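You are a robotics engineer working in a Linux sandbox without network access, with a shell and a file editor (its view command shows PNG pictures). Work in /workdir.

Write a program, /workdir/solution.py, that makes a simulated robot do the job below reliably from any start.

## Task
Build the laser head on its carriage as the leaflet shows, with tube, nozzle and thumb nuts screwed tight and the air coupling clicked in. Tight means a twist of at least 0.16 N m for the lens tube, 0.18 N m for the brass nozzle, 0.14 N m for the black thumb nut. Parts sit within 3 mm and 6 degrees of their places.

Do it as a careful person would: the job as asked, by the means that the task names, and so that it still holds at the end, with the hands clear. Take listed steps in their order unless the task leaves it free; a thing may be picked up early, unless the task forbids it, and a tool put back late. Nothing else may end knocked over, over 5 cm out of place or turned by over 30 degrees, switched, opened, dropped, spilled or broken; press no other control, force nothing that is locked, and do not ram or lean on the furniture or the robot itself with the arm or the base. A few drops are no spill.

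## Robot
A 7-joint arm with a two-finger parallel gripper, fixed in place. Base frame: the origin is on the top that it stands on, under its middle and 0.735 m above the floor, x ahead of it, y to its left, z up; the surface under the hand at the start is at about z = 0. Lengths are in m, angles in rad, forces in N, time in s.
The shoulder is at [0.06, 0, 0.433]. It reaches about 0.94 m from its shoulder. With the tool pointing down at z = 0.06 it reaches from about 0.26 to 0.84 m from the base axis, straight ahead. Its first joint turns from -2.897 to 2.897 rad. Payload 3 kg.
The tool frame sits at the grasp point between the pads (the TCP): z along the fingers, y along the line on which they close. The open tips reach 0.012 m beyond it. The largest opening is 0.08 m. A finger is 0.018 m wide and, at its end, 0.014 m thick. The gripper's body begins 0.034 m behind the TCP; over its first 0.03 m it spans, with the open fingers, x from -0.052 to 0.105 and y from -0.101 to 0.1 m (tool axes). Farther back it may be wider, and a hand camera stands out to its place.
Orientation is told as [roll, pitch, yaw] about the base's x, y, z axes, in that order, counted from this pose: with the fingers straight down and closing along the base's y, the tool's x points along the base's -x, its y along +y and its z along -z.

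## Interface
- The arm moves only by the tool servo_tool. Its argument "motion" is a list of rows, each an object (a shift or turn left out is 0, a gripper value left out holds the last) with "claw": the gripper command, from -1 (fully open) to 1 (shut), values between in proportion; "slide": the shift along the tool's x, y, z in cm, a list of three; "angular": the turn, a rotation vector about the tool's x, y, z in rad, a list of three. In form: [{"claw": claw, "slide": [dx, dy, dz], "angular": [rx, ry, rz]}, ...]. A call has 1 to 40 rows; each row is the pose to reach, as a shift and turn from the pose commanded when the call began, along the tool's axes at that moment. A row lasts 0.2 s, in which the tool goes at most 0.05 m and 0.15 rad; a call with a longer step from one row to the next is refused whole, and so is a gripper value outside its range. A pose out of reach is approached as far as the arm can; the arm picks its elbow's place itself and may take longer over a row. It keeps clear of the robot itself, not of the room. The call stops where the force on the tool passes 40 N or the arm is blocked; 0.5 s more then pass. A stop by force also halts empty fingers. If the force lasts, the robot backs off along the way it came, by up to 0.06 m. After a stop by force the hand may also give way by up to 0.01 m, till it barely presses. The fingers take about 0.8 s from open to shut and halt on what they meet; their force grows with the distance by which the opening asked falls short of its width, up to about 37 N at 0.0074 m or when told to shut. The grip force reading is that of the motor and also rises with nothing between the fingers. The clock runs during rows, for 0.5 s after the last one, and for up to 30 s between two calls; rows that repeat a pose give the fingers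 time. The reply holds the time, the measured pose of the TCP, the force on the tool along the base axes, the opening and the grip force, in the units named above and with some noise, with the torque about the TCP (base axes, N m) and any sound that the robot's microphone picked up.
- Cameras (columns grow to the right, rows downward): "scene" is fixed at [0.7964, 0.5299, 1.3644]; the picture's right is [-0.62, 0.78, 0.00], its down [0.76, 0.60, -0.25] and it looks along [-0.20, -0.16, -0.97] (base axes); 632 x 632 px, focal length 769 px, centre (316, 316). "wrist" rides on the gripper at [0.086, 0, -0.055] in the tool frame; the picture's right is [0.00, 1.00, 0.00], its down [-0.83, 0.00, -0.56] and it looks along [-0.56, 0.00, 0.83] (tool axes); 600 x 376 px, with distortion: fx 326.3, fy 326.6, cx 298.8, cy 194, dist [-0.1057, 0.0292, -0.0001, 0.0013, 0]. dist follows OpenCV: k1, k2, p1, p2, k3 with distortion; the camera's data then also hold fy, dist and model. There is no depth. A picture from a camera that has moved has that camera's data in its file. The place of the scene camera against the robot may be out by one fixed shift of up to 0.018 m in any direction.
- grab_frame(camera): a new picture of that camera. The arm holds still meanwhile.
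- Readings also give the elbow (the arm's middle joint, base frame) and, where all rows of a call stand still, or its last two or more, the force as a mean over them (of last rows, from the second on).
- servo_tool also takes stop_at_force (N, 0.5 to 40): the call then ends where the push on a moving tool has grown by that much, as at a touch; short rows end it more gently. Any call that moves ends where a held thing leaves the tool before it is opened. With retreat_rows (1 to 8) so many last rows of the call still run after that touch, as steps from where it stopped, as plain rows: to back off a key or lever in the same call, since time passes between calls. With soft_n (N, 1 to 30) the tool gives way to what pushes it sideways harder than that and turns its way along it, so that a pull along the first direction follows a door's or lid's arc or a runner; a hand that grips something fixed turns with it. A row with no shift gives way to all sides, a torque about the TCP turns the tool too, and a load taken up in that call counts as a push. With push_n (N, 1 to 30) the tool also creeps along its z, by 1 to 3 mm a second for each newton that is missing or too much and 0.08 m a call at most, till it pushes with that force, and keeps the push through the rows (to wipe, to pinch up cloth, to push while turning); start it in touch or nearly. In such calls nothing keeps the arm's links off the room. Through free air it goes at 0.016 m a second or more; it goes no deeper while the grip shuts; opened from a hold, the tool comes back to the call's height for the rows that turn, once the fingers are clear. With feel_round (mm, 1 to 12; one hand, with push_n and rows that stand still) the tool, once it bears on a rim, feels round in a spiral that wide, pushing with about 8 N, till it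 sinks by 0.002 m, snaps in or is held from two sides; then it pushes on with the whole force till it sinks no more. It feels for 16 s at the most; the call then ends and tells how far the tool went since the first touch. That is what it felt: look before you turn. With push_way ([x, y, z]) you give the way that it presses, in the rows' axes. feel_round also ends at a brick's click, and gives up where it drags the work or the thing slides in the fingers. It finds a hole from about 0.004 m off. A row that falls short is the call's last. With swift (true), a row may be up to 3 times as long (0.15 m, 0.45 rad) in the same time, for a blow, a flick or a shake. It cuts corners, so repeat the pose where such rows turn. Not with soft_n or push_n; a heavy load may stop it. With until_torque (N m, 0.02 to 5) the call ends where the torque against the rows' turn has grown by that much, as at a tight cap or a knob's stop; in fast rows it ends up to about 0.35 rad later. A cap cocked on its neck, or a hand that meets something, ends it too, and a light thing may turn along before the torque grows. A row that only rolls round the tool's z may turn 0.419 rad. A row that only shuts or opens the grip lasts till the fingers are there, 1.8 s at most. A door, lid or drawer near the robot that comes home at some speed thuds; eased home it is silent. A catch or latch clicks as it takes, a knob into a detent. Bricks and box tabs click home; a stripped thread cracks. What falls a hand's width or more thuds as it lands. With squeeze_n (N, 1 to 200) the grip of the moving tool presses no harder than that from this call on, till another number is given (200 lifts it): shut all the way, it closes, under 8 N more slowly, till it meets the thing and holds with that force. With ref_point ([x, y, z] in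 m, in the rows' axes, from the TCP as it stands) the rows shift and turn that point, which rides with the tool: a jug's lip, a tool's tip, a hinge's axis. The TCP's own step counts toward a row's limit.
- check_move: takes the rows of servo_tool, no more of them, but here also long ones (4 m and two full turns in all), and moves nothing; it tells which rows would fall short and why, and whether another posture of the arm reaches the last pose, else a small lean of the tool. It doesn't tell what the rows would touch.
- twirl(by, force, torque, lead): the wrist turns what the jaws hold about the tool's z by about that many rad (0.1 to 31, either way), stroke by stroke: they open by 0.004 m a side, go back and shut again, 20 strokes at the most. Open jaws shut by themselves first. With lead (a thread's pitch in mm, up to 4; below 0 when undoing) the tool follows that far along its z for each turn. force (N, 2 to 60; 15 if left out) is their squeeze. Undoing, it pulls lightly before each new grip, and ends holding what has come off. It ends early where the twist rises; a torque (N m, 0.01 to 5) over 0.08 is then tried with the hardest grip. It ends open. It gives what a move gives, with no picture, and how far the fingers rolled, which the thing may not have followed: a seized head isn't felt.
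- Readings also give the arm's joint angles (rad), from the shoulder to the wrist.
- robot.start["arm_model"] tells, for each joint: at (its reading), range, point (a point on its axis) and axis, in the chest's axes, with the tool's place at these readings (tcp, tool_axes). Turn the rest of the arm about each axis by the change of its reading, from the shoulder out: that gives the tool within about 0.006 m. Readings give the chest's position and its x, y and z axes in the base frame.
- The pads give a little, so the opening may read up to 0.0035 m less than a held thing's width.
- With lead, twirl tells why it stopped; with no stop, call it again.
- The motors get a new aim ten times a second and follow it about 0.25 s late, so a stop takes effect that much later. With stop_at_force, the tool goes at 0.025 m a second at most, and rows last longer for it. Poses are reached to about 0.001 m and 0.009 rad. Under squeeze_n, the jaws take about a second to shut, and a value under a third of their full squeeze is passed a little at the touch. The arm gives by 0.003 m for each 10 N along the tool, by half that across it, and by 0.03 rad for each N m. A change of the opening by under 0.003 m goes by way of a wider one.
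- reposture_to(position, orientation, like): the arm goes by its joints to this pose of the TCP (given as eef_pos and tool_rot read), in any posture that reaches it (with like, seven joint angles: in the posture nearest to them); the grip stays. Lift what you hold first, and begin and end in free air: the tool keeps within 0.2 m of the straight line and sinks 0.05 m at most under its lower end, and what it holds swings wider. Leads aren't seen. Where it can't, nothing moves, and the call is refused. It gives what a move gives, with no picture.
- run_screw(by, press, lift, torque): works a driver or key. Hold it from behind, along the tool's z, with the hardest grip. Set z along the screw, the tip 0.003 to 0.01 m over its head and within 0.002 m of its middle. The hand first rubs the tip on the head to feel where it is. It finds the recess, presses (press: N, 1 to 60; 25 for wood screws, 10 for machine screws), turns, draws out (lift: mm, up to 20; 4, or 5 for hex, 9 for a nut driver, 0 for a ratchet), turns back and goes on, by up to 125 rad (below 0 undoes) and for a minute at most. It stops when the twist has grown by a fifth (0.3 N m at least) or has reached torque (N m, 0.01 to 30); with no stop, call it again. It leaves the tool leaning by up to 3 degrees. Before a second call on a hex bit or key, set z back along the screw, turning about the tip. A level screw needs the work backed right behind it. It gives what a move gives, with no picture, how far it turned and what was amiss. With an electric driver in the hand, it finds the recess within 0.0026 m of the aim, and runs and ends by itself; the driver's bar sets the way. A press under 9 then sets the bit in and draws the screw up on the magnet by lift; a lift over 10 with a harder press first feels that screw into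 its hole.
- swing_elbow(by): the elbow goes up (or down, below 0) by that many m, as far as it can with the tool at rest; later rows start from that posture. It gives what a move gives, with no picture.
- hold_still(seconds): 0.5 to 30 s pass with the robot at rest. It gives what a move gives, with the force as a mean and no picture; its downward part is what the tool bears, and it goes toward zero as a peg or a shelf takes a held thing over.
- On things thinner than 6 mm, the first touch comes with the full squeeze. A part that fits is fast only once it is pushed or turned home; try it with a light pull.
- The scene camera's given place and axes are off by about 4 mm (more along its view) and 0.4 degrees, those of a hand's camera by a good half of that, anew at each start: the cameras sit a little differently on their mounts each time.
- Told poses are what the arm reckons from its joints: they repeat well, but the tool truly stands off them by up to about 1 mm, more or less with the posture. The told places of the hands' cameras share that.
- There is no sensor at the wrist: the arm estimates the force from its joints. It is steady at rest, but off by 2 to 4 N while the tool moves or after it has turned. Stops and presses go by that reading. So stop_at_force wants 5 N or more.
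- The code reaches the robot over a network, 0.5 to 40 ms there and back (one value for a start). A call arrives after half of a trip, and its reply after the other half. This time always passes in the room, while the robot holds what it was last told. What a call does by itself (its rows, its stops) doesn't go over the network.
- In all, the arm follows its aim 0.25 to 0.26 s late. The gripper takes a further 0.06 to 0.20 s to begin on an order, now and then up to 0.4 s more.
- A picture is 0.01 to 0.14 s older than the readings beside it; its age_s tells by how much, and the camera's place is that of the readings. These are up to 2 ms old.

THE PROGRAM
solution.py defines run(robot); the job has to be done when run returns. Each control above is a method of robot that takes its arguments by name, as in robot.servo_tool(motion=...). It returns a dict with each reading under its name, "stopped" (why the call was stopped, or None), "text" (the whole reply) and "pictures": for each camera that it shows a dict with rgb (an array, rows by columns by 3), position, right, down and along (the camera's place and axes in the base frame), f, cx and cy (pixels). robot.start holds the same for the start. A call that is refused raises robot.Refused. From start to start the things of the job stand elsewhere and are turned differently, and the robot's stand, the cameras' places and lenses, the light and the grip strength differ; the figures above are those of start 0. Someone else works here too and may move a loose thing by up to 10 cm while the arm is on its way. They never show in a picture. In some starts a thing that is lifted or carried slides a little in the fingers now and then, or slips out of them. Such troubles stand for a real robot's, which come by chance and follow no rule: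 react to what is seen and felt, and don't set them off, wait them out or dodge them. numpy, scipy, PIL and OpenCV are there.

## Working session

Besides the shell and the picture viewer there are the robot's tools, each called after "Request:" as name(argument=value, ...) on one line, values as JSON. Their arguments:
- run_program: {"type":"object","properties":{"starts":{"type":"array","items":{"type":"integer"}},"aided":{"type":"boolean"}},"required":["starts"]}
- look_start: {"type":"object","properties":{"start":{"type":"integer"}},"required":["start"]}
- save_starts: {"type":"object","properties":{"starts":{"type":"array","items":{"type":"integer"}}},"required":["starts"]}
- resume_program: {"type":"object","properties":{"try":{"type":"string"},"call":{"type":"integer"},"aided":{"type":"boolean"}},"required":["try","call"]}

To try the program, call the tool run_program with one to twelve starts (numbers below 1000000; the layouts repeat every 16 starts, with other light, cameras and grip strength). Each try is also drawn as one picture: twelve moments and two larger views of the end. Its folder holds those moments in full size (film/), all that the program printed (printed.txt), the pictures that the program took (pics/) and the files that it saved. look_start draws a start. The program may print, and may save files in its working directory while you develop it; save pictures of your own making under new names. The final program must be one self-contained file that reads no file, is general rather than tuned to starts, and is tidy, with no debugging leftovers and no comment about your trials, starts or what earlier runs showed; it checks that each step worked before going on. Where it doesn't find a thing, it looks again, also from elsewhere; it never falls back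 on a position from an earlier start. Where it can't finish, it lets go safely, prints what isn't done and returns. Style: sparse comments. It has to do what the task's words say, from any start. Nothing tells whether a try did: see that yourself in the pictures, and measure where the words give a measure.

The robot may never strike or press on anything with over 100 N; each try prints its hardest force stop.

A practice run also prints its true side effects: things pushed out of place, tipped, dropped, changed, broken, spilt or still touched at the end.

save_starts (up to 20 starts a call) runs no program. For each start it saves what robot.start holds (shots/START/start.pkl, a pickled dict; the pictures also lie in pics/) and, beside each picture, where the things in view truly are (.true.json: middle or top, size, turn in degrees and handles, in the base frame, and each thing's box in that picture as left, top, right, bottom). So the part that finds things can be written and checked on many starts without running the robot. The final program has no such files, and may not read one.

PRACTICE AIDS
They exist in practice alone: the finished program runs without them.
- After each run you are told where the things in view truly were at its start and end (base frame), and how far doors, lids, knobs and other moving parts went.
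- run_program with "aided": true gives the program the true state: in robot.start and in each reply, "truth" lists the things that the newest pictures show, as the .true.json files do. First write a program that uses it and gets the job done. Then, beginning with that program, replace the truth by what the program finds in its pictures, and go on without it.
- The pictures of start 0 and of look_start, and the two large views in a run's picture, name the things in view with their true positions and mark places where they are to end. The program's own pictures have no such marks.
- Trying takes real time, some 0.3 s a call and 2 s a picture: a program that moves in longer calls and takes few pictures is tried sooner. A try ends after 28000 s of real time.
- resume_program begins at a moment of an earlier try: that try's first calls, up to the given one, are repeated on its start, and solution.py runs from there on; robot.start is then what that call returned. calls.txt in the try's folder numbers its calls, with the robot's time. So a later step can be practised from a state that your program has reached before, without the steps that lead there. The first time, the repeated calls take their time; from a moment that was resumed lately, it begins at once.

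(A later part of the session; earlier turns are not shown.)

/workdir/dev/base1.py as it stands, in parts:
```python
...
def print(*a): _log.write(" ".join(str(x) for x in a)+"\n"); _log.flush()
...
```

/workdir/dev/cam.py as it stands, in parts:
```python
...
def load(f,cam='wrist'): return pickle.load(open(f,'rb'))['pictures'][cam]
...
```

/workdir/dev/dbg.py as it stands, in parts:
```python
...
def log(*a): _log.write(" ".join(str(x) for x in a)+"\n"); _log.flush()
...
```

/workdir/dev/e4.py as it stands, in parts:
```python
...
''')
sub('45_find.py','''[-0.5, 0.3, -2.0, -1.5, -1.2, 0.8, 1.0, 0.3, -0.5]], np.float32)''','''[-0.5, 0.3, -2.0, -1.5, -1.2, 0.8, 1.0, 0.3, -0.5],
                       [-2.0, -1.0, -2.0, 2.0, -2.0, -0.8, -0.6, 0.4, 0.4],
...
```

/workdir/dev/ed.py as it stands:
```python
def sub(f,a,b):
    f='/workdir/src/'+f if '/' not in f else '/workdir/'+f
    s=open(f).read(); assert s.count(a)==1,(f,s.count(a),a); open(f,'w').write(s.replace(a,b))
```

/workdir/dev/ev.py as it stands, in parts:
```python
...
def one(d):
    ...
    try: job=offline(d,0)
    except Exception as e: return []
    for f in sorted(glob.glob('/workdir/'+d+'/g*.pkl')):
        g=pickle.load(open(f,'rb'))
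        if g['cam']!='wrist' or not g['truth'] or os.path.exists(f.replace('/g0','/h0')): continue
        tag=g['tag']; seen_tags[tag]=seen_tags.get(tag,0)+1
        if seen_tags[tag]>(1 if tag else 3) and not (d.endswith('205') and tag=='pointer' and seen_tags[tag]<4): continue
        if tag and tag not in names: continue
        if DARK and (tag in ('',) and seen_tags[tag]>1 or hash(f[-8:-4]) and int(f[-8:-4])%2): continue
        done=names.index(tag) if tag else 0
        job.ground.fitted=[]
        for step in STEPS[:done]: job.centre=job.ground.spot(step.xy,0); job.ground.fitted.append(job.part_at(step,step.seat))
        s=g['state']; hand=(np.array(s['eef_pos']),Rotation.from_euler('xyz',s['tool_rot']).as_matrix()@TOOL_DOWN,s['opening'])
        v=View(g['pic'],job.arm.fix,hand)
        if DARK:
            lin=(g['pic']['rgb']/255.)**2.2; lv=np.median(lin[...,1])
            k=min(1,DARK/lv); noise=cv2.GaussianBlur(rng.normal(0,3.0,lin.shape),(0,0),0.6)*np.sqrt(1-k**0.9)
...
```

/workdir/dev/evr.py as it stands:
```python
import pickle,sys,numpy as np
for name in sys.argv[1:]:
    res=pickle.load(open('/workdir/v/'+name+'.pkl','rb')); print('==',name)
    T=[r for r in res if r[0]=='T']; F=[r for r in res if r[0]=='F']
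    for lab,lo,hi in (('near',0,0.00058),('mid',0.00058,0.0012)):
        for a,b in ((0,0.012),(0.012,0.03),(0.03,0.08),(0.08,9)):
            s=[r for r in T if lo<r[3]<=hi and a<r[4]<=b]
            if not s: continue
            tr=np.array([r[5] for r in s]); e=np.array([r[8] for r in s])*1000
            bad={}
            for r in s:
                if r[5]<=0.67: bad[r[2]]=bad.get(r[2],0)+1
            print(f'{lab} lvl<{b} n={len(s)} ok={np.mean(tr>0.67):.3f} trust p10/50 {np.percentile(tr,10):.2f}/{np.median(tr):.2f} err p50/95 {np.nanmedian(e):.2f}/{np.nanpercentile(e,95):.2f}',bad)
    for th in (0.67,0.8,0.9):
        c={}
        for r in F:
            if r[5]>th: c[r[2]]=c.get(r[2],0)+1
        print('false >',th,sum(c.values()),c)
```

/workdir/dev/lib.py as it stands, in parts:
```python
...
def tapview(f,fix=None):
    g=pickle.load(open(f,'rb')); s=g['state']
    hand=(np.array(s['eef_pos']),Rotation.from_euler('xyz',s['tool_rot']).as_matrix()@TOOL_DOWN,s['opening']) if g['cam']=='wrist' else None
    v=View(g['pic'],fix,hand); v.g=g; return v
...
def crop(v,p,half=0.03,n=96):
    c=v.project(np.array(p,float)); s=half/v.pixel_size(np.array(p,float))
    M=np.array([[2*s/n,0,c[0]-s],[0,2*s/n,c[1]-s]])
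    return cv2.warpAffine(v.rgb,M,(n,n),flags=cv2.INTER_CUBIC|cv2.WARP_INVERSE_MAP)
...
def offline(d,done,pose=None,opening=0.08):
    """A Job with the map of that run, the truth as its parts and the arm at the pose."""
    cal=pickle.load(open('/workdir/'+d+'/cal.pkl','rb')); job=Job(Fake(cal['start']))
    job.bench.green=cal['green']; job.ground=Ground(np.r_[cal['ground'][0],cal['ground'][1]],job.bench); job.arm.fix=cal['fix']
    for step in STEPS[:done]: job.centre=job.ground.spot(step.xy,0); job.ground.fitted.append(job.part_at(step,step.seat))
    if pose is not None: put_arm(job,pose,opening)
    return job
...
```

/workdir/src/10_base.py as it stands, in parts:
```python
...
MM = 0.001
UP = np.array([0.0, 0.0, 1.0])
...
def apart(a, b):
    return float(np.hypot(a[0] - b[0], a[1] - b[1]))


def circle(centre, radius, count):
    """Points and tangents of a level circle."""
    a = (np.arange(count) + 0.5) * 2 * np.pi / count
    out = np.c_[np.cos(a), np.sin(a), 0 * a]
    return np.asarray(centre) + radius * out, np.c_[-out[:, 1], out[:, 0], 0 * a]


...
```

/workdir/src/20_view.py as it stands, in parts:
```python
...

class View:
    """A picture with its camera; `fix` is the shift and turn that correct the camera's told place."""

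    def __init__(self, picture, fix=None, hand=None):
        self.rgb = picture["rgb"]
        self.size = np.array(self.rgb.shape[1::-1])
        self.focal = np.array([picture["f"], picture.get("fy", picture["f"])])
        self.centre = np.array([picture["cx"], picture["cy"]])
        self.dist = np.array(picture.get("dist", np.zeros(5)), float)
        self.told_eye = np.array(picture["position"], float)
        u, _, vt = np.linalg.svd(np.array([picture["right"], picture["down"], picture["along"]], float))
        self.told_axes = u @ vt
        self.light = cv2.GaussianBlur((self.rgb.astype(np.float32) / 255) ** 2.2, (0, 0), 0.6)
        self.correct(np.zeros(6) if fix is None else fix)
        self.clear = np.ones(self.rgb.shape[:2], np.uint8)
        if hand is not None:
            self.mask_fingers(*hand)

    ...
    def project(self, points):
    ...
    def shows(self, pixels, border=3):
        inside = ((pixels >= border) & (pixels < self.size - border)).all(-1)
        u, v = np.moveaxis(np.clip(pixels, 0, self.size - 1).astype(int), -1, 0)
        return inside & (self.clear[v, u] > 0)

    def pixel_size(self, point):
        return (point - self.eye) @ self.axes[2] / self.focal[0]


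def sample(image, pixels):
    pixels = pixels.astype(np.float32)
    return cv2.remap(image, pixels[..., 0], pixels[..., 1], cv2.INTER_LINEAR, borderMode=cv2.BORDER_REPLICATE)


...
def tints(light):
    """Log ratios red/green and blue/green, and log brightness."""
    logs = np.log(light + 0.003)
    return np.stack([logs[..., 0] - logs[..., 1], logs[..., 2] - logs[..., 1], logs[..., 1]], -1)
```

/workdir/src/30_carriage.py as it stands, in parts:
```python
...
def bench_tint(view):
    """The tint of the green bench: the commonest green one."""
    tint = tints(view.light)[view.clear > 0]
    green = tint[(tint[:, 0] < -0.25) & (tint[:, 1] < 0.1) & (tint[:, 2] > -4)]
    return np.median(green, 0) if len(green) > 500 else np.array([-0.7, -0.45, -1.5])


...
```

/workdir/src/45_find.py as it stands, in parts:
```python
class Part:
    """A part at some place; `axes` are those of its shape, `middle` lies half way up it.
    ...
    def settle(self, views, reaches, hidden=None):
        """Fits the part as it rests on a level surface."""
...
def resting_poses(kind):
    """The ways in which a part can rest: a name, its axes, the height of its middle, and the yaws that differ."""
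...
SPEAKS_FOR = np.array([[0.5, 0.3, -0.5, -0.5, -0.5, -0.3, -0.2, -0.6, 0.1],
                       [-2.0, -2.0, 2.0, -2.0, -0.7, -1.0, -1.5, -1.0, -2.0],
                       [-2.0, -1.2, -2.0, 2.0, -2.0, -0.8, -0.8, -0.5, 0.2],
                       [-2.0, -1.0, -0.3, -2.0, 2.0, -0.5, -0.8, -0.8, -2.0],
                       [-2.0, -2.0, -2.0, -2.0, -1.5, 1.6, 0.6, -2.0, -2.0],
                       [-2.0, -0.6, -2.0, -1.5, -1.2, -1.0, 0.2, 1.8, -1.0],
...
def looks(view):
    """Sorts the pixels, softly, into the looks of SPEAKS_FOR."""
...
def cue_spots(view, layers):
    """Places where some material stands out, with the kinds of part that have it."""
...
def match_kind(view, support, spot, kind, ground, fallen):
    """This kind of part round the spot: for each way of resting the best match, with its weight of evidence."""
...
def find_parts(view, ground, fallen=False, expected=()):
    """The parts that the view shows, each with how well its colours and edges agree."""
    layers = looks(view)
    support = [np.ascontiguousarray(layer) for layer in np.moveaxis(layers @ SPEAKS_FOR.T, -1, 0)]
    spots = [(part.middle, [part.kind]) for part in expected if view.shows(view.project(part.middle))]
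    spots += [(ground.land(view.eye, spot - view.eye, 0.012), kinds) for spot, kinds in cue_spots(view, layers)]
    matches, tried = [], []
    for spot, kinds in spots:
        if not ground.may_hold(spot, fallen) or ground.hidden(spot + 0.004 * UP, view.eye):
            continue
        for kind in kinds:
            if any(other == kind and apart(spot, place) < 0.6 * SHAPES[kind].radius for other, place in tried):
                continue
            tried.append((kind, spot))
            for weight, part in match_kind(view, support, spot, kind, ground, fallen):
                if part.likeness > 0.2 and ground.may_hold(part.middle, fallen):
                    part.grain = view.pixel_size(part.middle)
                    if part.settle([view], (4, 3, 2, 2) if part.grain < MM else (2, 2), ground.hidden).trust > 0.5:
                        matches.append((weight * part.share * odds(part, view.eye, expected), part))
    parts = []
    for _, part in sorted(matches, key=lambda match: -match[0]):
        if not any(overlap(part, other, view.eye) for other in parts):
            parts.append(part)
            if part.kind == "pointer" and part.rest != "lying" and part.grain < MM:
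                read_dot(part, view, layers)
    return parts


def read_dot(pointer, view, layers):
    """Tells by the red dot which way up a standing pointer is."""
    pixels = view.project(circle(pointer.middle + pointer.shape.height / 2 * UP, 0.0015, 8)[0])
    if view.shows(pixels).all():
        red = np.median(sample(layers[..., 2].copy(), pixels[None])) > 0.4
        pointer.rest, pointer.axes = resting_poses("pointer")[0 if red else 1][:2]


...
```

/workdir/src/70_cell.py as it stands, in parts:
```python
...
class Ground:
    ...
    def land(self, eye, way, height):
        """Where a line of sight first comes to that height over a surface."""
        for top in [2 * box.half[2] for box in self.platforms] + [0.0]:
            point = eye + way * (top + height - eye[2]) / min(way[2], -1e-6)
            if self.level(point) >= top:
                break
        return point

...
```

View /workdir/v/a.png

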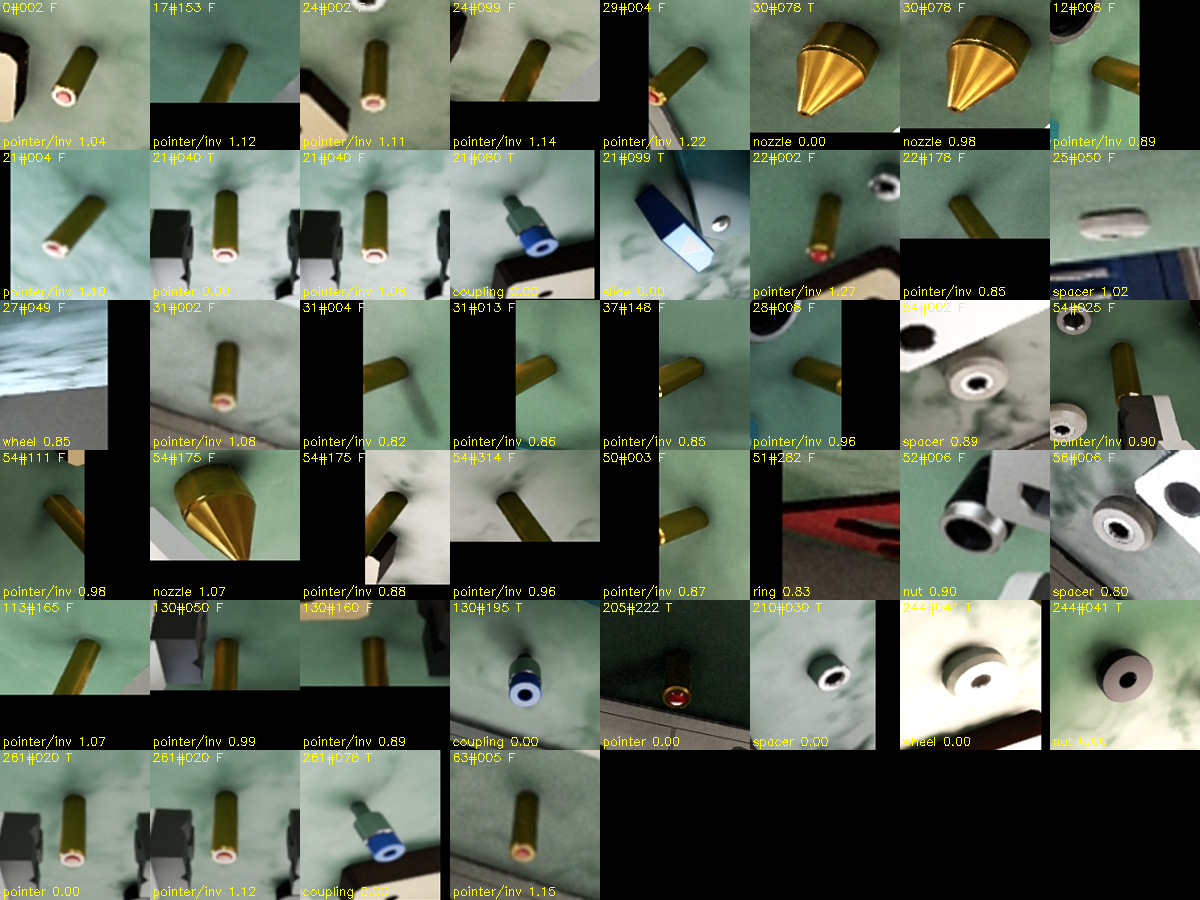

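```bash
cd /workdir/dev; python - <<'E'
import glob,json,collections
c=collections.Counter()
for f in glob.glob('/workdir/shots/*/pics/*scene.true.json'):
    j=json.load(open(f)); j=j if isinstance(j,list) else j.get('things',j)
    for t in j: c[t['name'],round(t.get('tilt',0)/10)*10]+=1
print({k:v for k,v in c.items() if k[1]})
print(len(glob.glob('/workdir/shots/*/pics/*scene.true.json')))
E
grep -A3 "#195 picture" ../runs/036_start130/log.txt | cut -c1-200;  grep -A3 "#41 picture" ../runs/036_start244/log.txt | cut -c1-200
cat > t42.py <<'E'
from lib import *
res=pickle.load(open('/workdir/v/'+sys.argv[1]+'.pkl','rb'))
sel=[r for r in res if r[0]=='T' and r[3]<0.0012 and r[5]<0.67]
ims=[]
cols=np.array([[0,200,0],[0,90,0],[255,0,0],[0,0,255],[230,180,0],[255,255,255],[128,128,128],[20,20,20],[0,150,150]],np.float32)
for r in sel:
    d=r[1].split('/')[0]; job=offline('runs/'+d,0)
    v=tapview('/workdir/runs/'+r[1],job.arm.fix)
    layers=looks(v); support=[np.ascontiguousarray(l) for l in np.moveaxis(layers@SPEAKS_FOR.T,-1,0)]
    spot=np.array(r[9]); o=[]
    for w,p in match_kind(v,support,spot,r[2],job.ground,False):
        p.grain=v.pixel_size(p.middle); l=p.likeness; m=p.middle.copy(); p.settle([v],(4,3,2,2),job.ground.hidden)
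        o.append('%s l%.2f s%.2f t%.2f e%.1f'%(p.rest[:3],l,p.share,p.trust,apart(p.middle,spot)*1000))
    cue=any(r[2] in k and apart(job.ground.land(v.eye,s-v.eye,0.012),spot)<0.02 for s,k in cue_spots(v,layers))
    if r[2]=='pointer' and d!='036_start205': continue
    print(r[1][9:-4],r[2],o,'cue',cue,[(p.kind,round(float(p.trust),2)) for p in find_parts(v,job.ground) if apart(p.middle,spot)<0.03])
    a=crop(v,spot,0.04,120); v.rgb=(layers@cols).astype(np.uint8); ims.append(np.vstack([a,crop(v,spot,0.04,120)]))
while len(ims)%10: ims.append(ims[0]*0)
cv2.imwrite('../v/a.png',np.vstack([np.hstack(ims[i:i+10]) for i in range(0,len(ims),10)])[...,::-1])
E
python t42.py base
```

```text
{('air coupling', 180): 8}
119
  #195 picture wrist air coupling
  saw 
  grip coupling [0.3559 0.3785 0.027 ] upright tw -76 tilt 0.00 open 0.027 then 0.00
  #196 repos 0  652.8 [0.3559, 0.3788, 0.0824] [0.0, 0.0, -0.414] F [0.3, -0.8, -2.0] o 0.0268 0.1 q [0.6, -0.0, 2.4, 0.0, 0.2, 1.3] 
  #41 picture wrist right spacer
  saw wheel(0.015 0.223 t0.66 v0.11) spacer(0.181 0.263 t1.04 v1.50) wheel(-0.057 0.253 t0.59 v0.04) wheel(-0.018 0.220 t0.56 v0.01) wheel(0.017 0.288 t0.51 v-0.04) wheel(0.291 0.026 t0.51 v-0.04) poi
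  #42 servo 4  81.6 [0.1816, 0.2635, 0.0538] [0.002, 0.003, -2.092] F [-0.1, 0.8, -0.1] o 0.0281 0.1 q [0.6, -0.1, 2.9, -0.1, -0.3, -3.0] 
  #43 servo 10 {'stop_at_force': 8} 84.1 [0.1814, 0.2629, 0.0138] [0.002, 0.003, -2.092] F [0.6, -1.1, 0.1] o 0.0281 0.1 q [0.8, -0.1, 2.8, -0.1, -0.4, -3.0] 
30/g0078 nozzle ['upr l0.86 s0.78 t1.16 e1.1', 'inv l0.66 s0.12 t0.40 e30.7'] cue True [('nozzle', 0.98)]
21/g0002 coupling ['inv l0.31 s0.32 t0.37 e37.0'] cue True []
21/g0002 nut ['upr l0.13 s0.48 t0.44 e1.2'] cue False []
21/g0059 nut ['upr l0.33 s0.54 t0.64 e0.6', 'inv l0.28 s0.30 t0.37 e4.3'] cue False [('nut', 0.59)]
21/g0080 coupling ['inv l0.21 s0.20 t0.25 e28.0'] cue True []
21/g0099 slide ['upr l0.24 s0.45 t0.53 e1.8'] cue True [('slide', 0.53)]
22/g0002 wheel ['upr l0.64 s0.44 t0.66 e16.6'] cue True [('wheel', 0.54), ('wheel', 0.52)]
22/g0045 coupling ['upr l0.13 s0.86 t0.87 e2.6', 'inv l0.20 s0.14 t0.19 e22.2'] cue True []
25/g0050 wheel ['upr l0.44 s0.37 t0.48 e24.9'] cue False []
57/g0043 wheel ['upr l0.52 s0.87 t1.04 e1.2'] cue True [('wheel', 0.71)]
53/g0002 coupling ['inv l0.34 s0.36 t0.41 e36.9'] cue True []
54/g0002 wheel ['upr l0.59 s0.29 t0.48 e20.4'] cue True [('spacer', 0.89)]
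54/g0002 nut ['upr l0.35 s0.85 t0.91 e2.1', 'inv l0.32 s0.60 t0.64 e7.8'] cue True [('nut', 0.6)]
54/g0005 wheel ['upr l0.61 s0.15 t0.37 e28.2'] cue True [('wheel', 0.52), ('spacer', 0.74)]
49/g0003 nut ['upr l0.64 s0.55 t0.77 e2.7', 'inv l0.66 s0.55 t0.77 e7.7'] cue True [('nut', 0.57)]
56/g0003 wheel ['upr l0.63 s0.77 t0.98 e0.6'] cue True [('wheel', 0.63)]
56/g0006 wheel ['upr l0.66 s0.17 t0.42 e29.0'] cue True [('spacer', 0.8)]
130/g0005 coupling ['inv l0.41 s0.46 t0.57 e23.4'] cue True [('coupling', 0.59)]
130/g0008 coupling ['inv l0.45 s0.19 t0.35 e19.6'] cue True []
130/g0195 coupling ['inv l0.39 s0.19 t0.33 e16.5'] cue True []
205/g0003 pointer [] cue False [('wheel', 0.56), ('wheel', 0.53), ('wheel', 0.54)]
205/g0222 pointer ['upr l0.03 s0.49 t0.45 e1.2'] cue True []
205/g0225 pointer ['upr l0.31 s0.39 t0.48 e1.9'] cue True []
210/g0005 coupling ['inv l0.35 s0.27 t0.38 e76.0'] cue True [('coupling', 0.52)]
210/g0030 spacer ['upr l0.24 s0.19 t0.26 e13.6'] cue True []
244/g0041 wheel ['upr l0.68 s0.08 t0.36 e20.6'] cue True []
244/g0041 nut ['upr l0.26 s0.28 t0.37 e5.8', 'inv l0.27 s0.34 t0.44 e4.3'] cue True []
261/g0008 slide ['upr l0.37 s0.71 t0.83 e2.1', 'inv l0.32 s0.53 t0.63 e2.5'] cue True [('slide', 0.74)]
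261/g0078 coupling ['inv l0.21 s0.10 t0.15 e20.1'] cue False []
```

View /workdir/v/a.png

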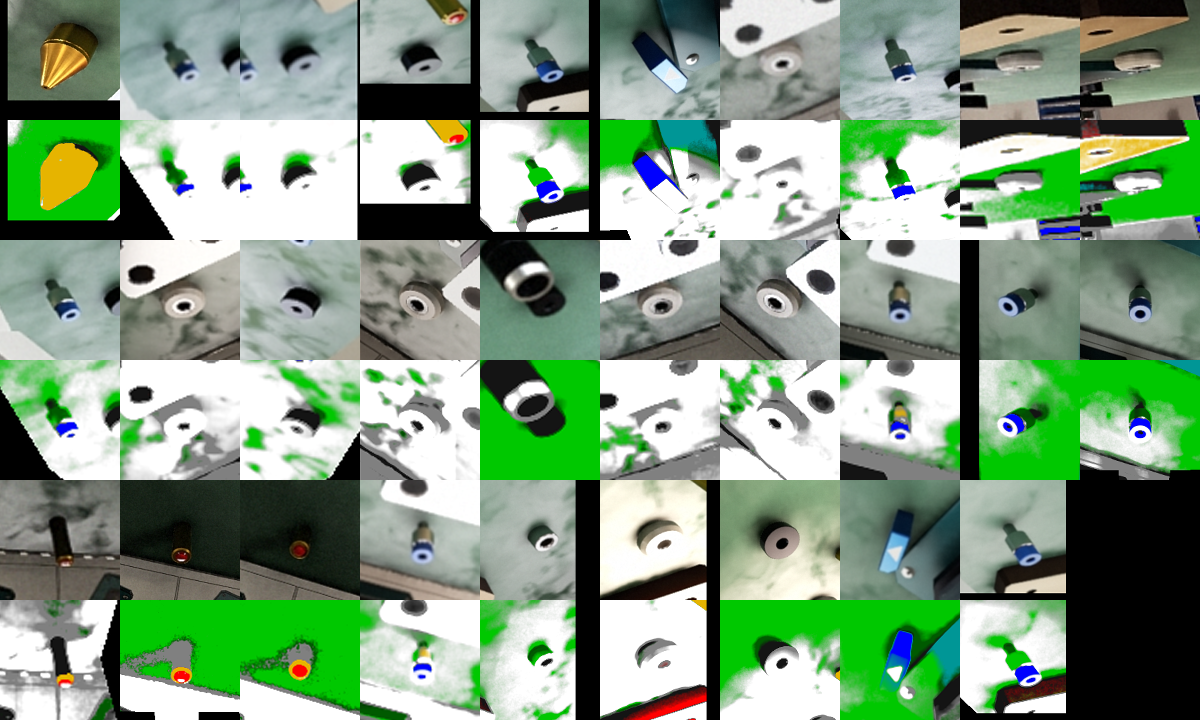

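```bash
cd /workdir/dev; cp -r ../src ../bak/src_2215; (python ev.py base_dark 0.007; python evr.py base_dark) 2>/dev/null; cat > t43.py <<'E'
from lib import *
res=pickle.load(open('/workdir/v/base.pkl','rb'))
out=[]
for r in res:
    if r[0]!='T' or r[2] not in('pointer','nozzle','lens') or r[3]>0.001: continue
    d=r[1].split('/')[0]; cal=pickle.load(open('/workdir/runs/'+d+'/cal.pkl','rb'))
    v=tapview('/workdir/runs/'+r[1],cal['fix'])
    p=Part(r[2],np.array(r[9]),np.eye(3)).settle([v],(5,4,3,2,2))
    top=p.middle+p.shape.height/2*UP if r[2]!='nozzle' else p.middle+0.004*UP
    pts=np.vstack([circle(top,rr,8)[0] for rr in (0.001,0.002,0.003)])
    t=sample(tints(v.light)-bench_tint(v),v.project(pts)[None])[0]
    m=t[:,0]+np.minimum(t[:,1],0); m2=t[:,0]+np.minimum(t[:,1]-0.3,0); m3=t[:,0]+t[:,1]
    out.append((r[2],r[1],np.percentile(m,70),np.percentile(m2,70),np.percentile(m3,70),np.median(t,0)))
for k in ('pointer','nozzle','lens'):
    a=np.array([o[2:5] for o in out if o[0]==k]); print(k,len(a)); print(np.percentile(a,[0,2,10,50,90,98,100],0).T.round(2))
for o in sorted([o for o in out if o[0]=='pointer'],key=lambda o:o[3])[:8]: print(o[1],np.round(o[2:5],2),o[5])
E
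python t43.py
```

```text
39 258 273.2601625919342
== base_dark
near lvl<0.012 n=325 ok=0.212 trust p10/50 0.00/0.00 err p50/95 1.36/2.28 {'nut': 63, 'pointer': 31, 'lens': 27, 'nozzle': 29, 'spacer': 20, 'ring': 17, 'wheel': 5, 'slide': 24, 'tube': 22, 'coupling': 18}
near lvl<0.03 n=4 ok=0.250 trust p10/50 0.00/0.33 err p50/95 1.18/1.21 {'pointer': 2, 'nut': 1}
near lvl<9 n=1 ok=1.000 trust p10/50 1.05/1.05 err p50/95 0.70/0.70 {}
mid lvl<0.012 n=144 ok=0.181 trust p10/50 0.00/0.00 err p50/95 1.30/2.94 {'pointer': 11, 'ring': 5, 'tube': 7, 'nozzle': 13, 'nut': 35, 'slide': 5, 'coupling': 9, 'spacer': 15, 'lens': 13, 'wheel': 5}
mid lvl<0.03 n=14 ok=0.286 trust p10/50 0.00/0.00 err p50/95 0.51/2.25 {'lens': 3, 'spacer': 1, 'coupling': 2, 'nut': 1, 'wheel': 2, 'pointer': 1}
false > 0.67 3 {'pointer/inverted': 1, 'spacer': 1, 'nut': 1}
false > 0.8 1 {'spacer': 1}
false > 0.9 0 {}
pointer 103
[[1.06 1.21 1.6  4.14 4.69 4.83 5.01]
 [0.96 1.12 1.44 4.11 4.68 4.83 4.98]
 [1.26 1.43 1.74 4.46 5.08 5.27 5.41]]
nozzle 127
[[-1.18 -0.84 -0.69 -0.25  0.52  0.79  0.95]
 [-1.48 -1.14 -0.99 -0.55  0.3   0.6   0.65]
 [-1.18 -0.84 -0.69 -0.25  0.6   0.92  0.96]]
lens 96
[[-0.78 -0.7  -0.52 -0.12  0.75  1.39  1.8 ]
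 [-1.08 -1.   -0.82 -0.42  0.5   1.09  1.5 ]
 [-0.78 -0.7  -0.52 -0.12  0.8   1.39  1.8 ]]
021_start21/g0040.pkl [1.06 0.96 1.26] [0.9146 0.2736 0.7754]
021_start19/g0021.pkl [1.36 1.06 1.36] [ 1.7668 -0.7754 -0.5565]
027_start53/g0005.pkl [1.18 1.12 1.42] [1.0274 0.2527 0.1875]
028_start48/g0003.pkl [1.21 1.21 1.58] [1.0595 0.4236 0.6159]
015_start0/g0002.pkl [1.24 1.23 1.54] [1.1207 0.2912 0.2517]
021_start21/g0004.pkl [1.26 1.25 1.56] [1.1589 0.2617 0.8002]
036_start256/g0002.pkl [1.34 1.28 1.58] [1.2888 0.2204 0.4547]
023_start28/g0003.pkl [1.63 1.33 1.63] [ 1.8146 -0.3559 -0.2842]
```

```bash
cd /workdir/dev; python - <<'E'
from ed import sub
import inspect; print(inspect.signature(sub))
E
cat ed.py
```

```text
(f, a, b)
def sub(f,a,b):
    f='/workdir/src/'+f if '/' not in f else '/workdir/'+f
    s=open(f).read(); assert s.count(a)==1,(f,s.count(a),a); open(f,'w').write(s.replace(a,b))
```

```bash
cd /workdir/dev; python - <<'E'
from ed import sub
sub('20_view.py','''        self.light = cv2.GaussianBlur((self.rgb.astype(np.float32) / 255) ** 2.2, (0, 0), 0.6)
''','''        self.light = lift_shade(cv2.GaussianBlur((self.rgb.astype(np.float32) / 255) ** 2.2, (0, 0), 0.6))
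''')
sub('20_view.py','''class View:''','''TUNE = [float(x) for x in __import__("os").environ.get("TUNE", "0.06 0.9").split()]
def lift_shade(light):
    """Brightens, and smooths the grain of, whatever stands on bench in deep shade."""
    red, green, blue = np.moveaxis(np.log(cv2.GaussianBlur(light, (0, 0), 2) + 1e-4), -1, 0)
    bench = ((green > red + 0.25) & (green > blue)).astype(np.float32)
    lack, weight = (cv2.GaussianBlur(image, (0, 0), 16) for image in ((np.log(TUNE[0]) - green) * bench, bench))
    gain = np.exp(np.clip(lack / (weight + 0.005), 0, 3))[..., None]
    return light + (gain - 1) * cv2.GaussianBlur(light, (0, 0), TUNE[1])


class View:''')
sub('45_find.py','''            if part.kind == "pointer" and part.rest != "lying" and part.grain < MM:
                read_dot(part, view, layers)''','''            if part.kind == "pointer" and part.rest != "lying":
                read_dot(part, view)''')
sub('45_find.py','''def read_dot(pointer, view, layers):
    """Tells by the red dot which way up a standing pointer is."""
    pixels = view.project(circle(pointer.middle + pointer.shape.height / 2 * UP, 0.0015, 8)[0])
    if view.shows(pixels).all():
        red = np.median(sample(layers[..., 2].copy(), pixels[None])) > 0.4
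        pointer.rest, pointer.axes = resting_poses("pointer")[0 if red else 1][:2]
''','''def read_dot(pointer, view):
    """A standing pointer is upright, unless its top shows well and has no red dot."""
    top = pointer.middle + pointer.shape.height / 2 * UP
    pixels = view.project(np.vstack([circle(top, radius * MM, 8)[0] for radius in (1, 2, 3)]))
    red, blue, _ = (sample(tints(view.light), pixels[None])[0] - bench_tint(view)).T
    plain = pointer.grain < MM and view.shows(pixels).all() and np.percentile(red + blue, 70) < 1.1
    pointer.rest, pointer.axes = resting_poses("pointer")[int(plain)][:2]
''')
sub('dev/ev.py',"or hash(f[-8:-4]) and int(f[-8:-4])%2)","or int(f[-8:-4])%4)")
E
for t in "0.06 0.9" "0.04 0.7"; do n=d_${t// /_}; TUNE="$t" python ev.py $n 0.007; python evr.py $n 2>/dev/null | grep -v "n=[0-9] "; done
```

```text
39 119 62.2069091796875
== d_0.06_0.9
near lvl<0.012 n=163 ok=0.994 trust p10/50 0.85/1.04 err p50/95 1.30/2.16 {'coupling': 1}
mid lvl<0.012 n=16 ok=1.000 trust p10/50 0.86/0.94 err p50/95 1.51/2.78 {}
false > 0.67 2 {'spacer': 1, 'pointer/inverted': 1}
false > 0.8 1 {'pointer/inverted': 1}
false > 0.9 1 {'pointer/inverted': 1}
39 119 61.53684329986572
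== d_0.04_0.7
near lvl<0.012 n=163 ok=0.975 trust p10/50 0.84/1.03 err p50/95 1.29/2.34 {'coupling': 1, 'slide': 2, 'nozzle': 1}
mid lvl<0.012 n=16 ok=1.000 trust p10/50 0.85/0.93 err p50/95 1.57/2.83 {}
false > 0.67 2 {'spacer': 1, 'pointer': 1}
false > 0.8 1 {'pointer': 1}
false > 0.9 0 {}
```

```bash
cd /workdir/dev; for t in "0.06 0.9" "0.1 1.0"; do n=d_${t// /_}; TUNE="$t" python ev.py $n 0.004; python evr.py $n 2>/dev/null | grep -v "n=[0-9] "; done; python ev.py new; python evr.py new 2>/dev/null
```

```text
39 119 64.11918878555298
== d_0.06_0.9
near lvl<0.012 n=165 ok=0.988 trust p10/50 0.82/1.01 err p50/95 1.29/2.26 {'coupling': 1, 'slide': 1}
mid lvl<0.012 n=18 ok=1.000 trust p10/50 0.85/0.94 err p50/95 1.70/2.72 {}
false > 0.67 0 {}
false > 0.8 0 {}
false > 0.9 0 {}
39 119 65.78568029403687
== d_0.1_1.0
near lvl<0.012 n=165 ok=0.988 trust p10/50 0.81/1.00 err p50/95 1.29/2.28 {'coupling': 1, 'slide': 1}
mid lvl<0.012 n=18 ok=1.000 trust p10/50 0.86/0.93 err p50/95 1.73/2.71 {}
false > 0.67 0 {}
false > 0.8 0 {}
false > 0.9 0 {}
39 599 322.69936895370483
== new
near lvl<0.012 n=1 ok=1.000 trust p10/50 0.90/0.90 err p50/95 1.11/1.11 {}
near lvl<0.03 n=2 ok=1.000 trust p10/50 0.89/0.89 err p50/95 0.80/0.88 {}
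near lvl<0.08 n=25 ok=0.920 trust p10/50 0.79/1.05 err p50/95 1.47/2.51 {'spacer': 1, 'pointer': 1}
near lvl<9 n=679 ok=0.985 trust p10/50 0.96/1.14 err p50/95 1.28/2.34 {'nozzle': 1, 'coupling': 3, 'slide': 1, 'nut': 2, 'tube': 1, 'spacer': 1, 'wheel': 1}
mid lvl<0.03 n=1 ok=1.000 trust p10/50 0.87/0.87 err p50/95 1.04/1.04 {}
mid lvl<0.08 n=7 ok=1.000 trust p10/50 0.95/1.06 err p50/95 1.16/2.35 {}
mid lvl<9 n=628 ok=0.967 trust p10/50 0.94/1.12 err p50/95 1.35/2.78 {'coupling': 6, 'nut': 6, 'wheel': 7, 'pointer': 1, 'slide': 1}
false > 0.67 34 {'wheel': 11, 'ring': 3, 'nut': 2, 'nozzle': 3, 'spacer': 8, 'pointer': 1, 'pointer/inverted': 1, 'coupling/inverted': 1, 'lens': 3, 'slide/inverted': 1}
false > 0.8 13 {'nozzle': 3, 'wheel': 5, 'pointer': 1, 'spacer': 2, 'ring': 1, 'nut': 1}
false > 0.9 4 {'nozzle': 3, 'wheel': 1}
```

```bash
cd /workdir/dev; cat > t44.py <<'E'
from lib import *
a,b=[{(r[1],r[2],r[9]):r for r in pickle.load(open('/workdir/v/'+n+'.pkl','rb')) if r[0]=='T'} for n in sys.argv[1:3]]
ims=[]
for k in a:
    if k in b and a[k][5]>0.67 and b[k][5]<a[k][5]-0.15:
        r=b[k]; print(k[:2],'%.2f -> %.2f lvl %.3f'%(a[k][5],r[5],r[4]))
        d=r[1].split('/')[0]; job=offline('runs/'+d,0); v=tapview('/workdir/runs/'+r[1],job.arm.fix)
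        cols=np.array([[0,200,0],[0,90,0],[255,0,0],[0,0,255],[230,180,0],[255,255,255],[128,128,128],[20,20,20],[0,150,150]],np.float32)
        print('   ',[(p.kind,p.rest,round(float(p.trust),2)) for p in find_parts(v,job.ground) if apart(p.middle,r[9])<0.03])
        c=[crop(v,r[9],0.05,140)]; L=looks(v); v.rgb=(np.clip(v.light,0,1)**(1/2.2)*255).astype(np.uint8); c.append(crop(v,r[9],0.05,140)); v.rgb=(L@cols).astype(np.uint8); c.append(crop(v,r[9],0.05,140))
        ims.append(np.vstack(c))
cv2.imwrite('../v/a.png',np.hstack(ims[:10])[...,::-1])
E
python t44.py base new
```

```text
('021_start21/g0099.pkl', 'nut') 0.85 -> 0.00 lvl 0.242
    []
('021_start25/g0050.pkl', 'spacer') 0.90 -> 0.00 lvl 0.078
    [('spacer', 'upright', 0.57)]
('022_start37/g0055.pkl', 'nut') 0.76 -> 0.00 lvl 0.469
    []
('022_start37/g0273.pkl', 'nozzle') 1.10 -> 0.71 lvl 0.212
    [('nozzle', 'upright', 0.71)]
('029_start56/g0214.pkl', 'tube') 0.96 -> 0.75 lvl 0.274
    [('tube', 'upright', 0.75)]
('036_start261/g0059.pkl', 'nut') 0.68 -> 0.00 lvl 0.378
    []
('036_start261/g0225.pkl', 'nozzle') 1.10 -> 0.93 lvl 0.226
    [('nozzle', 'upright', 0.93)]
```

View /workdir/v/a.png

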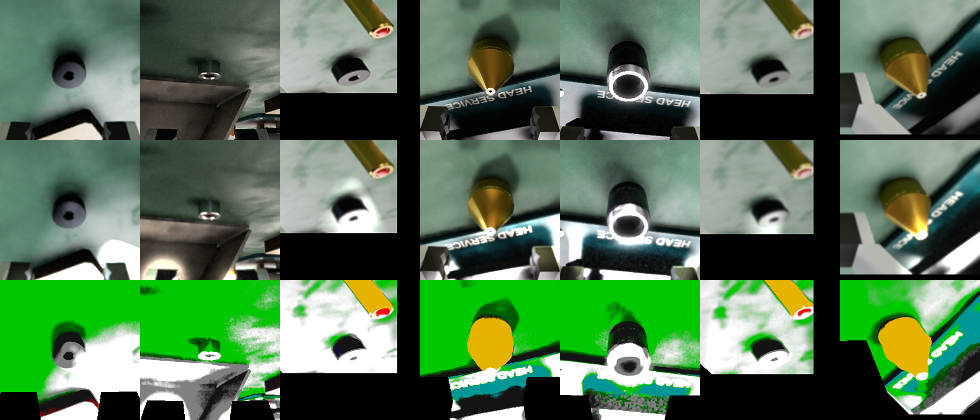

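```bash
cd /workdir/dev; python - <<'E'
from ed import sub
sub('20_view.py','''TUNE = [float(x) for x in __import__("os").environ.get("TUNE", "0.06 0.9").split()]
''','')
sub('20_view.py','''    bench = ((green > red + 0.25) & (green > blue)).astype(np.float32)
    lack, weight = (cv2.GaussianBlur(image, (0, 0), 16) for image in ((np.log(TUNE[0]) - green) * bench, bench))
    gain = np.exp(np.clip(lack / (weight + 0.005), 0, 3))[..., None]
    return light + (gain - 1) * cv2.GaussianBlur(light, (0, 0), TUNE[1])
''','''    bench = ((green > red + 0.25) & (green > blue + 0.2)).astype(np.float32)
    lack, weight = (cv2.GaussianBlur(image, (0, 0), 20) for image in ((np.log(0.06) - green) * bench, bench))
    gain = np.exp(np.clip(lack / np.maximum(weight, 0.35), 0, 3))[..., None]
    return light + (gain - 1) * cv2.GaussianBlur(light, (0, 0), 0.9)
''')
E
python ev.py dk 0.005; python evr.py dk 2>/dev/null | grep -v "n=[0-9] "; python ev.py new; python evr.py new 2>/dev/null; python t44.py base new
```

```text
39 119 82.38369917869568
== dk
near lvl<0.012 n=165 ok=0.945 trust p10/50 0.75/1.02 err p50/95 1.29/2.16 {'pointer': 2, 'coupling': 1, 'slide': 1, 'nozzle': 4, 'tube': 1}
mid lvl<0.012 n=18 ok=0.944 trust p10/50 0.82/0.94 err p50/95 1.67/2.71 {'nut': 1}
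false > 0.67 1 {'spacer': 1}
false > 0.8 0 {}
false > 0.9 0 {}
39 599 354.48783469200134
== new
near lvl<0.012 n=1 ok=1.000 trust p10/50 0.88/0.88 err p50/95 1.14/1.14 {}
near lvl<0.03 n=2 ok=1.000 trust p10/50 0.86/0.89 err p50/95 0.80/0.85 {}
near lvl<0.08 n=25 ok=0.960 trust p10/50 0.79/1.05 err p50/95 1.47/2.51 {'spacer': 1}
near lvl<9 n=679 ok=0.984 trust p10/50 0.95/1.13 err p50/95 1.30/2.34 {'nozzle': 1, 'spacer': 2, 'coupling': 3, 'slide': 1, 'wheel': 2, 'tube': 1, 'nut': 1}
mid lvl<0.03 n=1 ok=1.000 trust p10/50 0.85/0.85 err p50/95 1.06/1.06 {}
mid lvl<0.08 n=7 ok=1.000 trust p10/50 0.95/1.06 err p50/95 1.17/2.35 {}
mid lvl<9 n=628 ok=0.968 trust p10/50 0.94/1.12 err p50/95 1.35/2.78 {'coupling': 6, 'nut': 5, 'wheel': 7, 'pointer': 1, 'slide': 1}
false > 0.67 34 {'wheel': 14, 'ring': 3, 'nut': 3, 'nozzle': 2, 'pointer/inverted': 1, 'spacer': 5, 'coupling/inverted': 1, 'nut/inverted': 1, 'lens': 3, 'slide/inverted': 1}
false > 0.8 7 {'nozzle': 2, 'wheel': 2, 'ring': 1, 'nut': 1, 'spacer': 1}
false > 0.9 2 {'nozzle': 2}
('016_start17/g0065.pkl', 'tube') 1.19 -> 0.67 lvl 0.161
    [('tube', 'upright', 0.67)]
('021_start25/g0050.pkl', 'spacer') 0.90 -> 0.00 lvl 0.078
    [('spacer', 'upright', 0.61)]
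('036_start113/g0225.pkl', 'tube') 1.11 -> 0.73 lvl 0.135
    [('tube', 'upright', 0.73)]
```

```bash
cd /workdir/dev; sed -n 1,16p ../src/20_view.py; python t44.py base new
```

```text
# ---------------------------------------------------------------- pictures

def lift_shade(light):
    """Brightens, and smooths the grain of, whatever stands on bench in deep shade."""
    red, green, blue = np.moveaxis(np.log(cv2.GaussianBlur(light, (0, 0), 2) + 1e-4), -1, 0)
    bench = ((green > red + 0.25) & (green > blue + 0.2)).astype(np.float32)
    lack, weight = (cv2.GaussianBlur(image, (0, 0), 20) for image in ((np.log(0.06) - green) * bench, bench))
    gain = np.exp(np.clip(lack / np.maximum(weight, 0.35), 0, 3))[..., None]
    return light + (gain - 1) * cv2.GaussianBlur(light, (0, 0), 0.9)


class View:
    """A picture with its camera; `fix` is the shift and turn that correct the camera's told place."""

    def __init__(self, picture, fix=None, hand=None):
('016_start17/g0065.pkl', 'tube') 1.19 -> 0.67 lvl 0.161
    [('tube', 'upright', 0.67)]
('021_start25/g0050.pkl', 'spacer') 0.90 -> 0.00 lvl 0.078
    [('spacer', 'upright', 0.61)]
('036_start113/g0225.pkl', 'tube') 1.11 -> 0.73 lvl 0.135
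    [('tube', 'upright', 0.73)]
```

View /workdir/v/a.png

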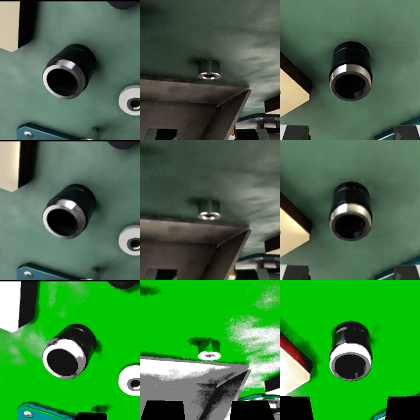

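```bash
cd /workdir/dev; cat > t45.py <<'E'
from lib import *
res=pickle.load(open('/workdir/v/new.pkl','rb'))
for r in res:
    if r[0]=='T' and r[3]<0.00058 and r[5]<0.78:
        d=r[1].split('/')[0]; job=offline('runs/'+d,0); v=tapview('/workdir/runs/'+r[1],job.arm.fix)
        if r[2]=='slide': continue
        layers=looks(v); support=[np.ascontiguousarray(l) for l in np.moveaxis(layers@SPEAKS_FOR.T,-1,0)]
        spot=np.array(r[9]); o=[]
        for w,p in match_kind(v,support,spot,r[2],job.ground,False):
            if p.rest!='upright': continue
            p.grain=v.pixel_size(p.middle); l=p.likeness; m=p.middle.copy(); p.settle([v],(4,3,2,2),job.ground.hidden)
            o.append('l%.2f s%.2f e%.1f>%.1f'%(l,p.share,apart(m,spot)*1000,apart(p.middle,spot)*1000))
            p.middle=m; p.settle([v],(7,5,3,2,2),job.ground.hidden); o.append('wide s%.2f e%.1f'%(p.share,apart(p.middle,spot)*1000))
        p=Part(r[2],spot,np.eye(3)).settle([v],(6,4,3,2,2),job.ground.hidden)
        print(r[1][9:-4],r[2],'t%.2f e%.1f'%(r[5],r[8]*1000),o,'| from truth s%.2f e%.1f'%(p.share,apart(p.middle,spot)*1000))
E
python t45.py
```

```text
17/g0065 tube t0.67 e2.9 ['l0.78 s0.80 e0.0>0.8', 'wide s0.80 e0.8'] | from truth s0.80 e0.8
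23/g0057 nut t0.75 e1.1 ['l0.53 s0.56 e1.6>1.1', 'wide s0.56 e1.1'] | from truth s0.54 e2.2
30/g0078 nozzle t0.00 enan ['l0.86 s0.78 e1.0>1.1', 'wide s0.78 e1.1'] | from truth s0.79 e1.1
21/g0019 spacer t0.64 e1.9 ['l0.44 s0.47 e2.5>1.9', 'wide s0.56 e1.8'] | from truth s0.55 e1.8
21/g0080 coupling t0.00 enan [] | from truth s0.87 e3.3
25/g0006 pointer t0.78 e1.0 ['l0.70 s0.46 e1.4>1.0', 'wide s0.43 e1.0'] | from truth s0.44 e1.0
25/g0050 spacer t0.00 enan ['l0.45 s0.42 e29.6>26.4', 'wide s0.43 e24.6'] | from truth s0.75 e1.9
57/g0007 pointer t0.71 e1.6 ['l0.74 s0.37 e2.0>1.6', 'wide s0.38 e1.6'] | from truth s0.40 e1.6
51/g0006 spacer t0.70 e0.7 ['l0.48 s0.51 e0.8>0.7', 'wide s0.52 e1.2'] | from truth s0.49 e0.9
51/g0023 spacer t0.78 e3.9 ['l0.71 s0.83 e2.1>1.5', 'wide s0.84 e1.5'] | from truth s0.84 e1.5
52/g0056 coupling t0.78 e0.7 ['l0.79 s0.48 e1.3>0.9', 'wide s0.48 e0.8'] | from truth s0.43 e0.6
56/g0081 wheel t0.67 e3.6 ['l0.70 s0.32 e3.2>3.6', 'wide s0.34 e3.6'] | from truth s0.91 e0.6
113/g0081 tube t0.66 e1.8 ['l0.71 s0.82 e2.2>0.8', 'wide s0.81 e0.8'] | from truth s0.81 e0.8
113/g0225 tube t0.73 e1.9 ['l0.78 s0.77 e0.0>0.5', 'wide s0.77 e0.5'] | from truth s0.75 e0.5
130/g0195 coupling t0.00 enan [] | from truth s0.70 e0.5
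210/g0030 spacer t0.00 enan ['l0.24 s0.19 e14.3>13.6', 'wide s0.18 e13.4'] | from truth s0.74 e2.2
244/g0023 spacer t0.73 e3.2 ['l0.61 s0.77 e1.9>1.2', 'wide s0.78 e1.2'] | from truth s0.77 e1.2
244/g0041 wheel t0.00 enan ['l0.68 s0.07 e20.6>20.9', 'wide s0.08 e21.1'] | from truth s0.63 e1.9
244/g0041 nut t0.00 enan ['l0.23 s0.28 e5.6>5.8', 'wide s0.26 e5.8'] | from truth s0.66 e2.1
261/g0078 coupling t0.00 enan [] | from truth s0.91 e1.8
261/g0263 nozzle t0.75 e1.5 ['l0.81 s0.70 e3.6>2.3', 'wide s0.70 e2.3'] | from truth s0.73 e2.1
```

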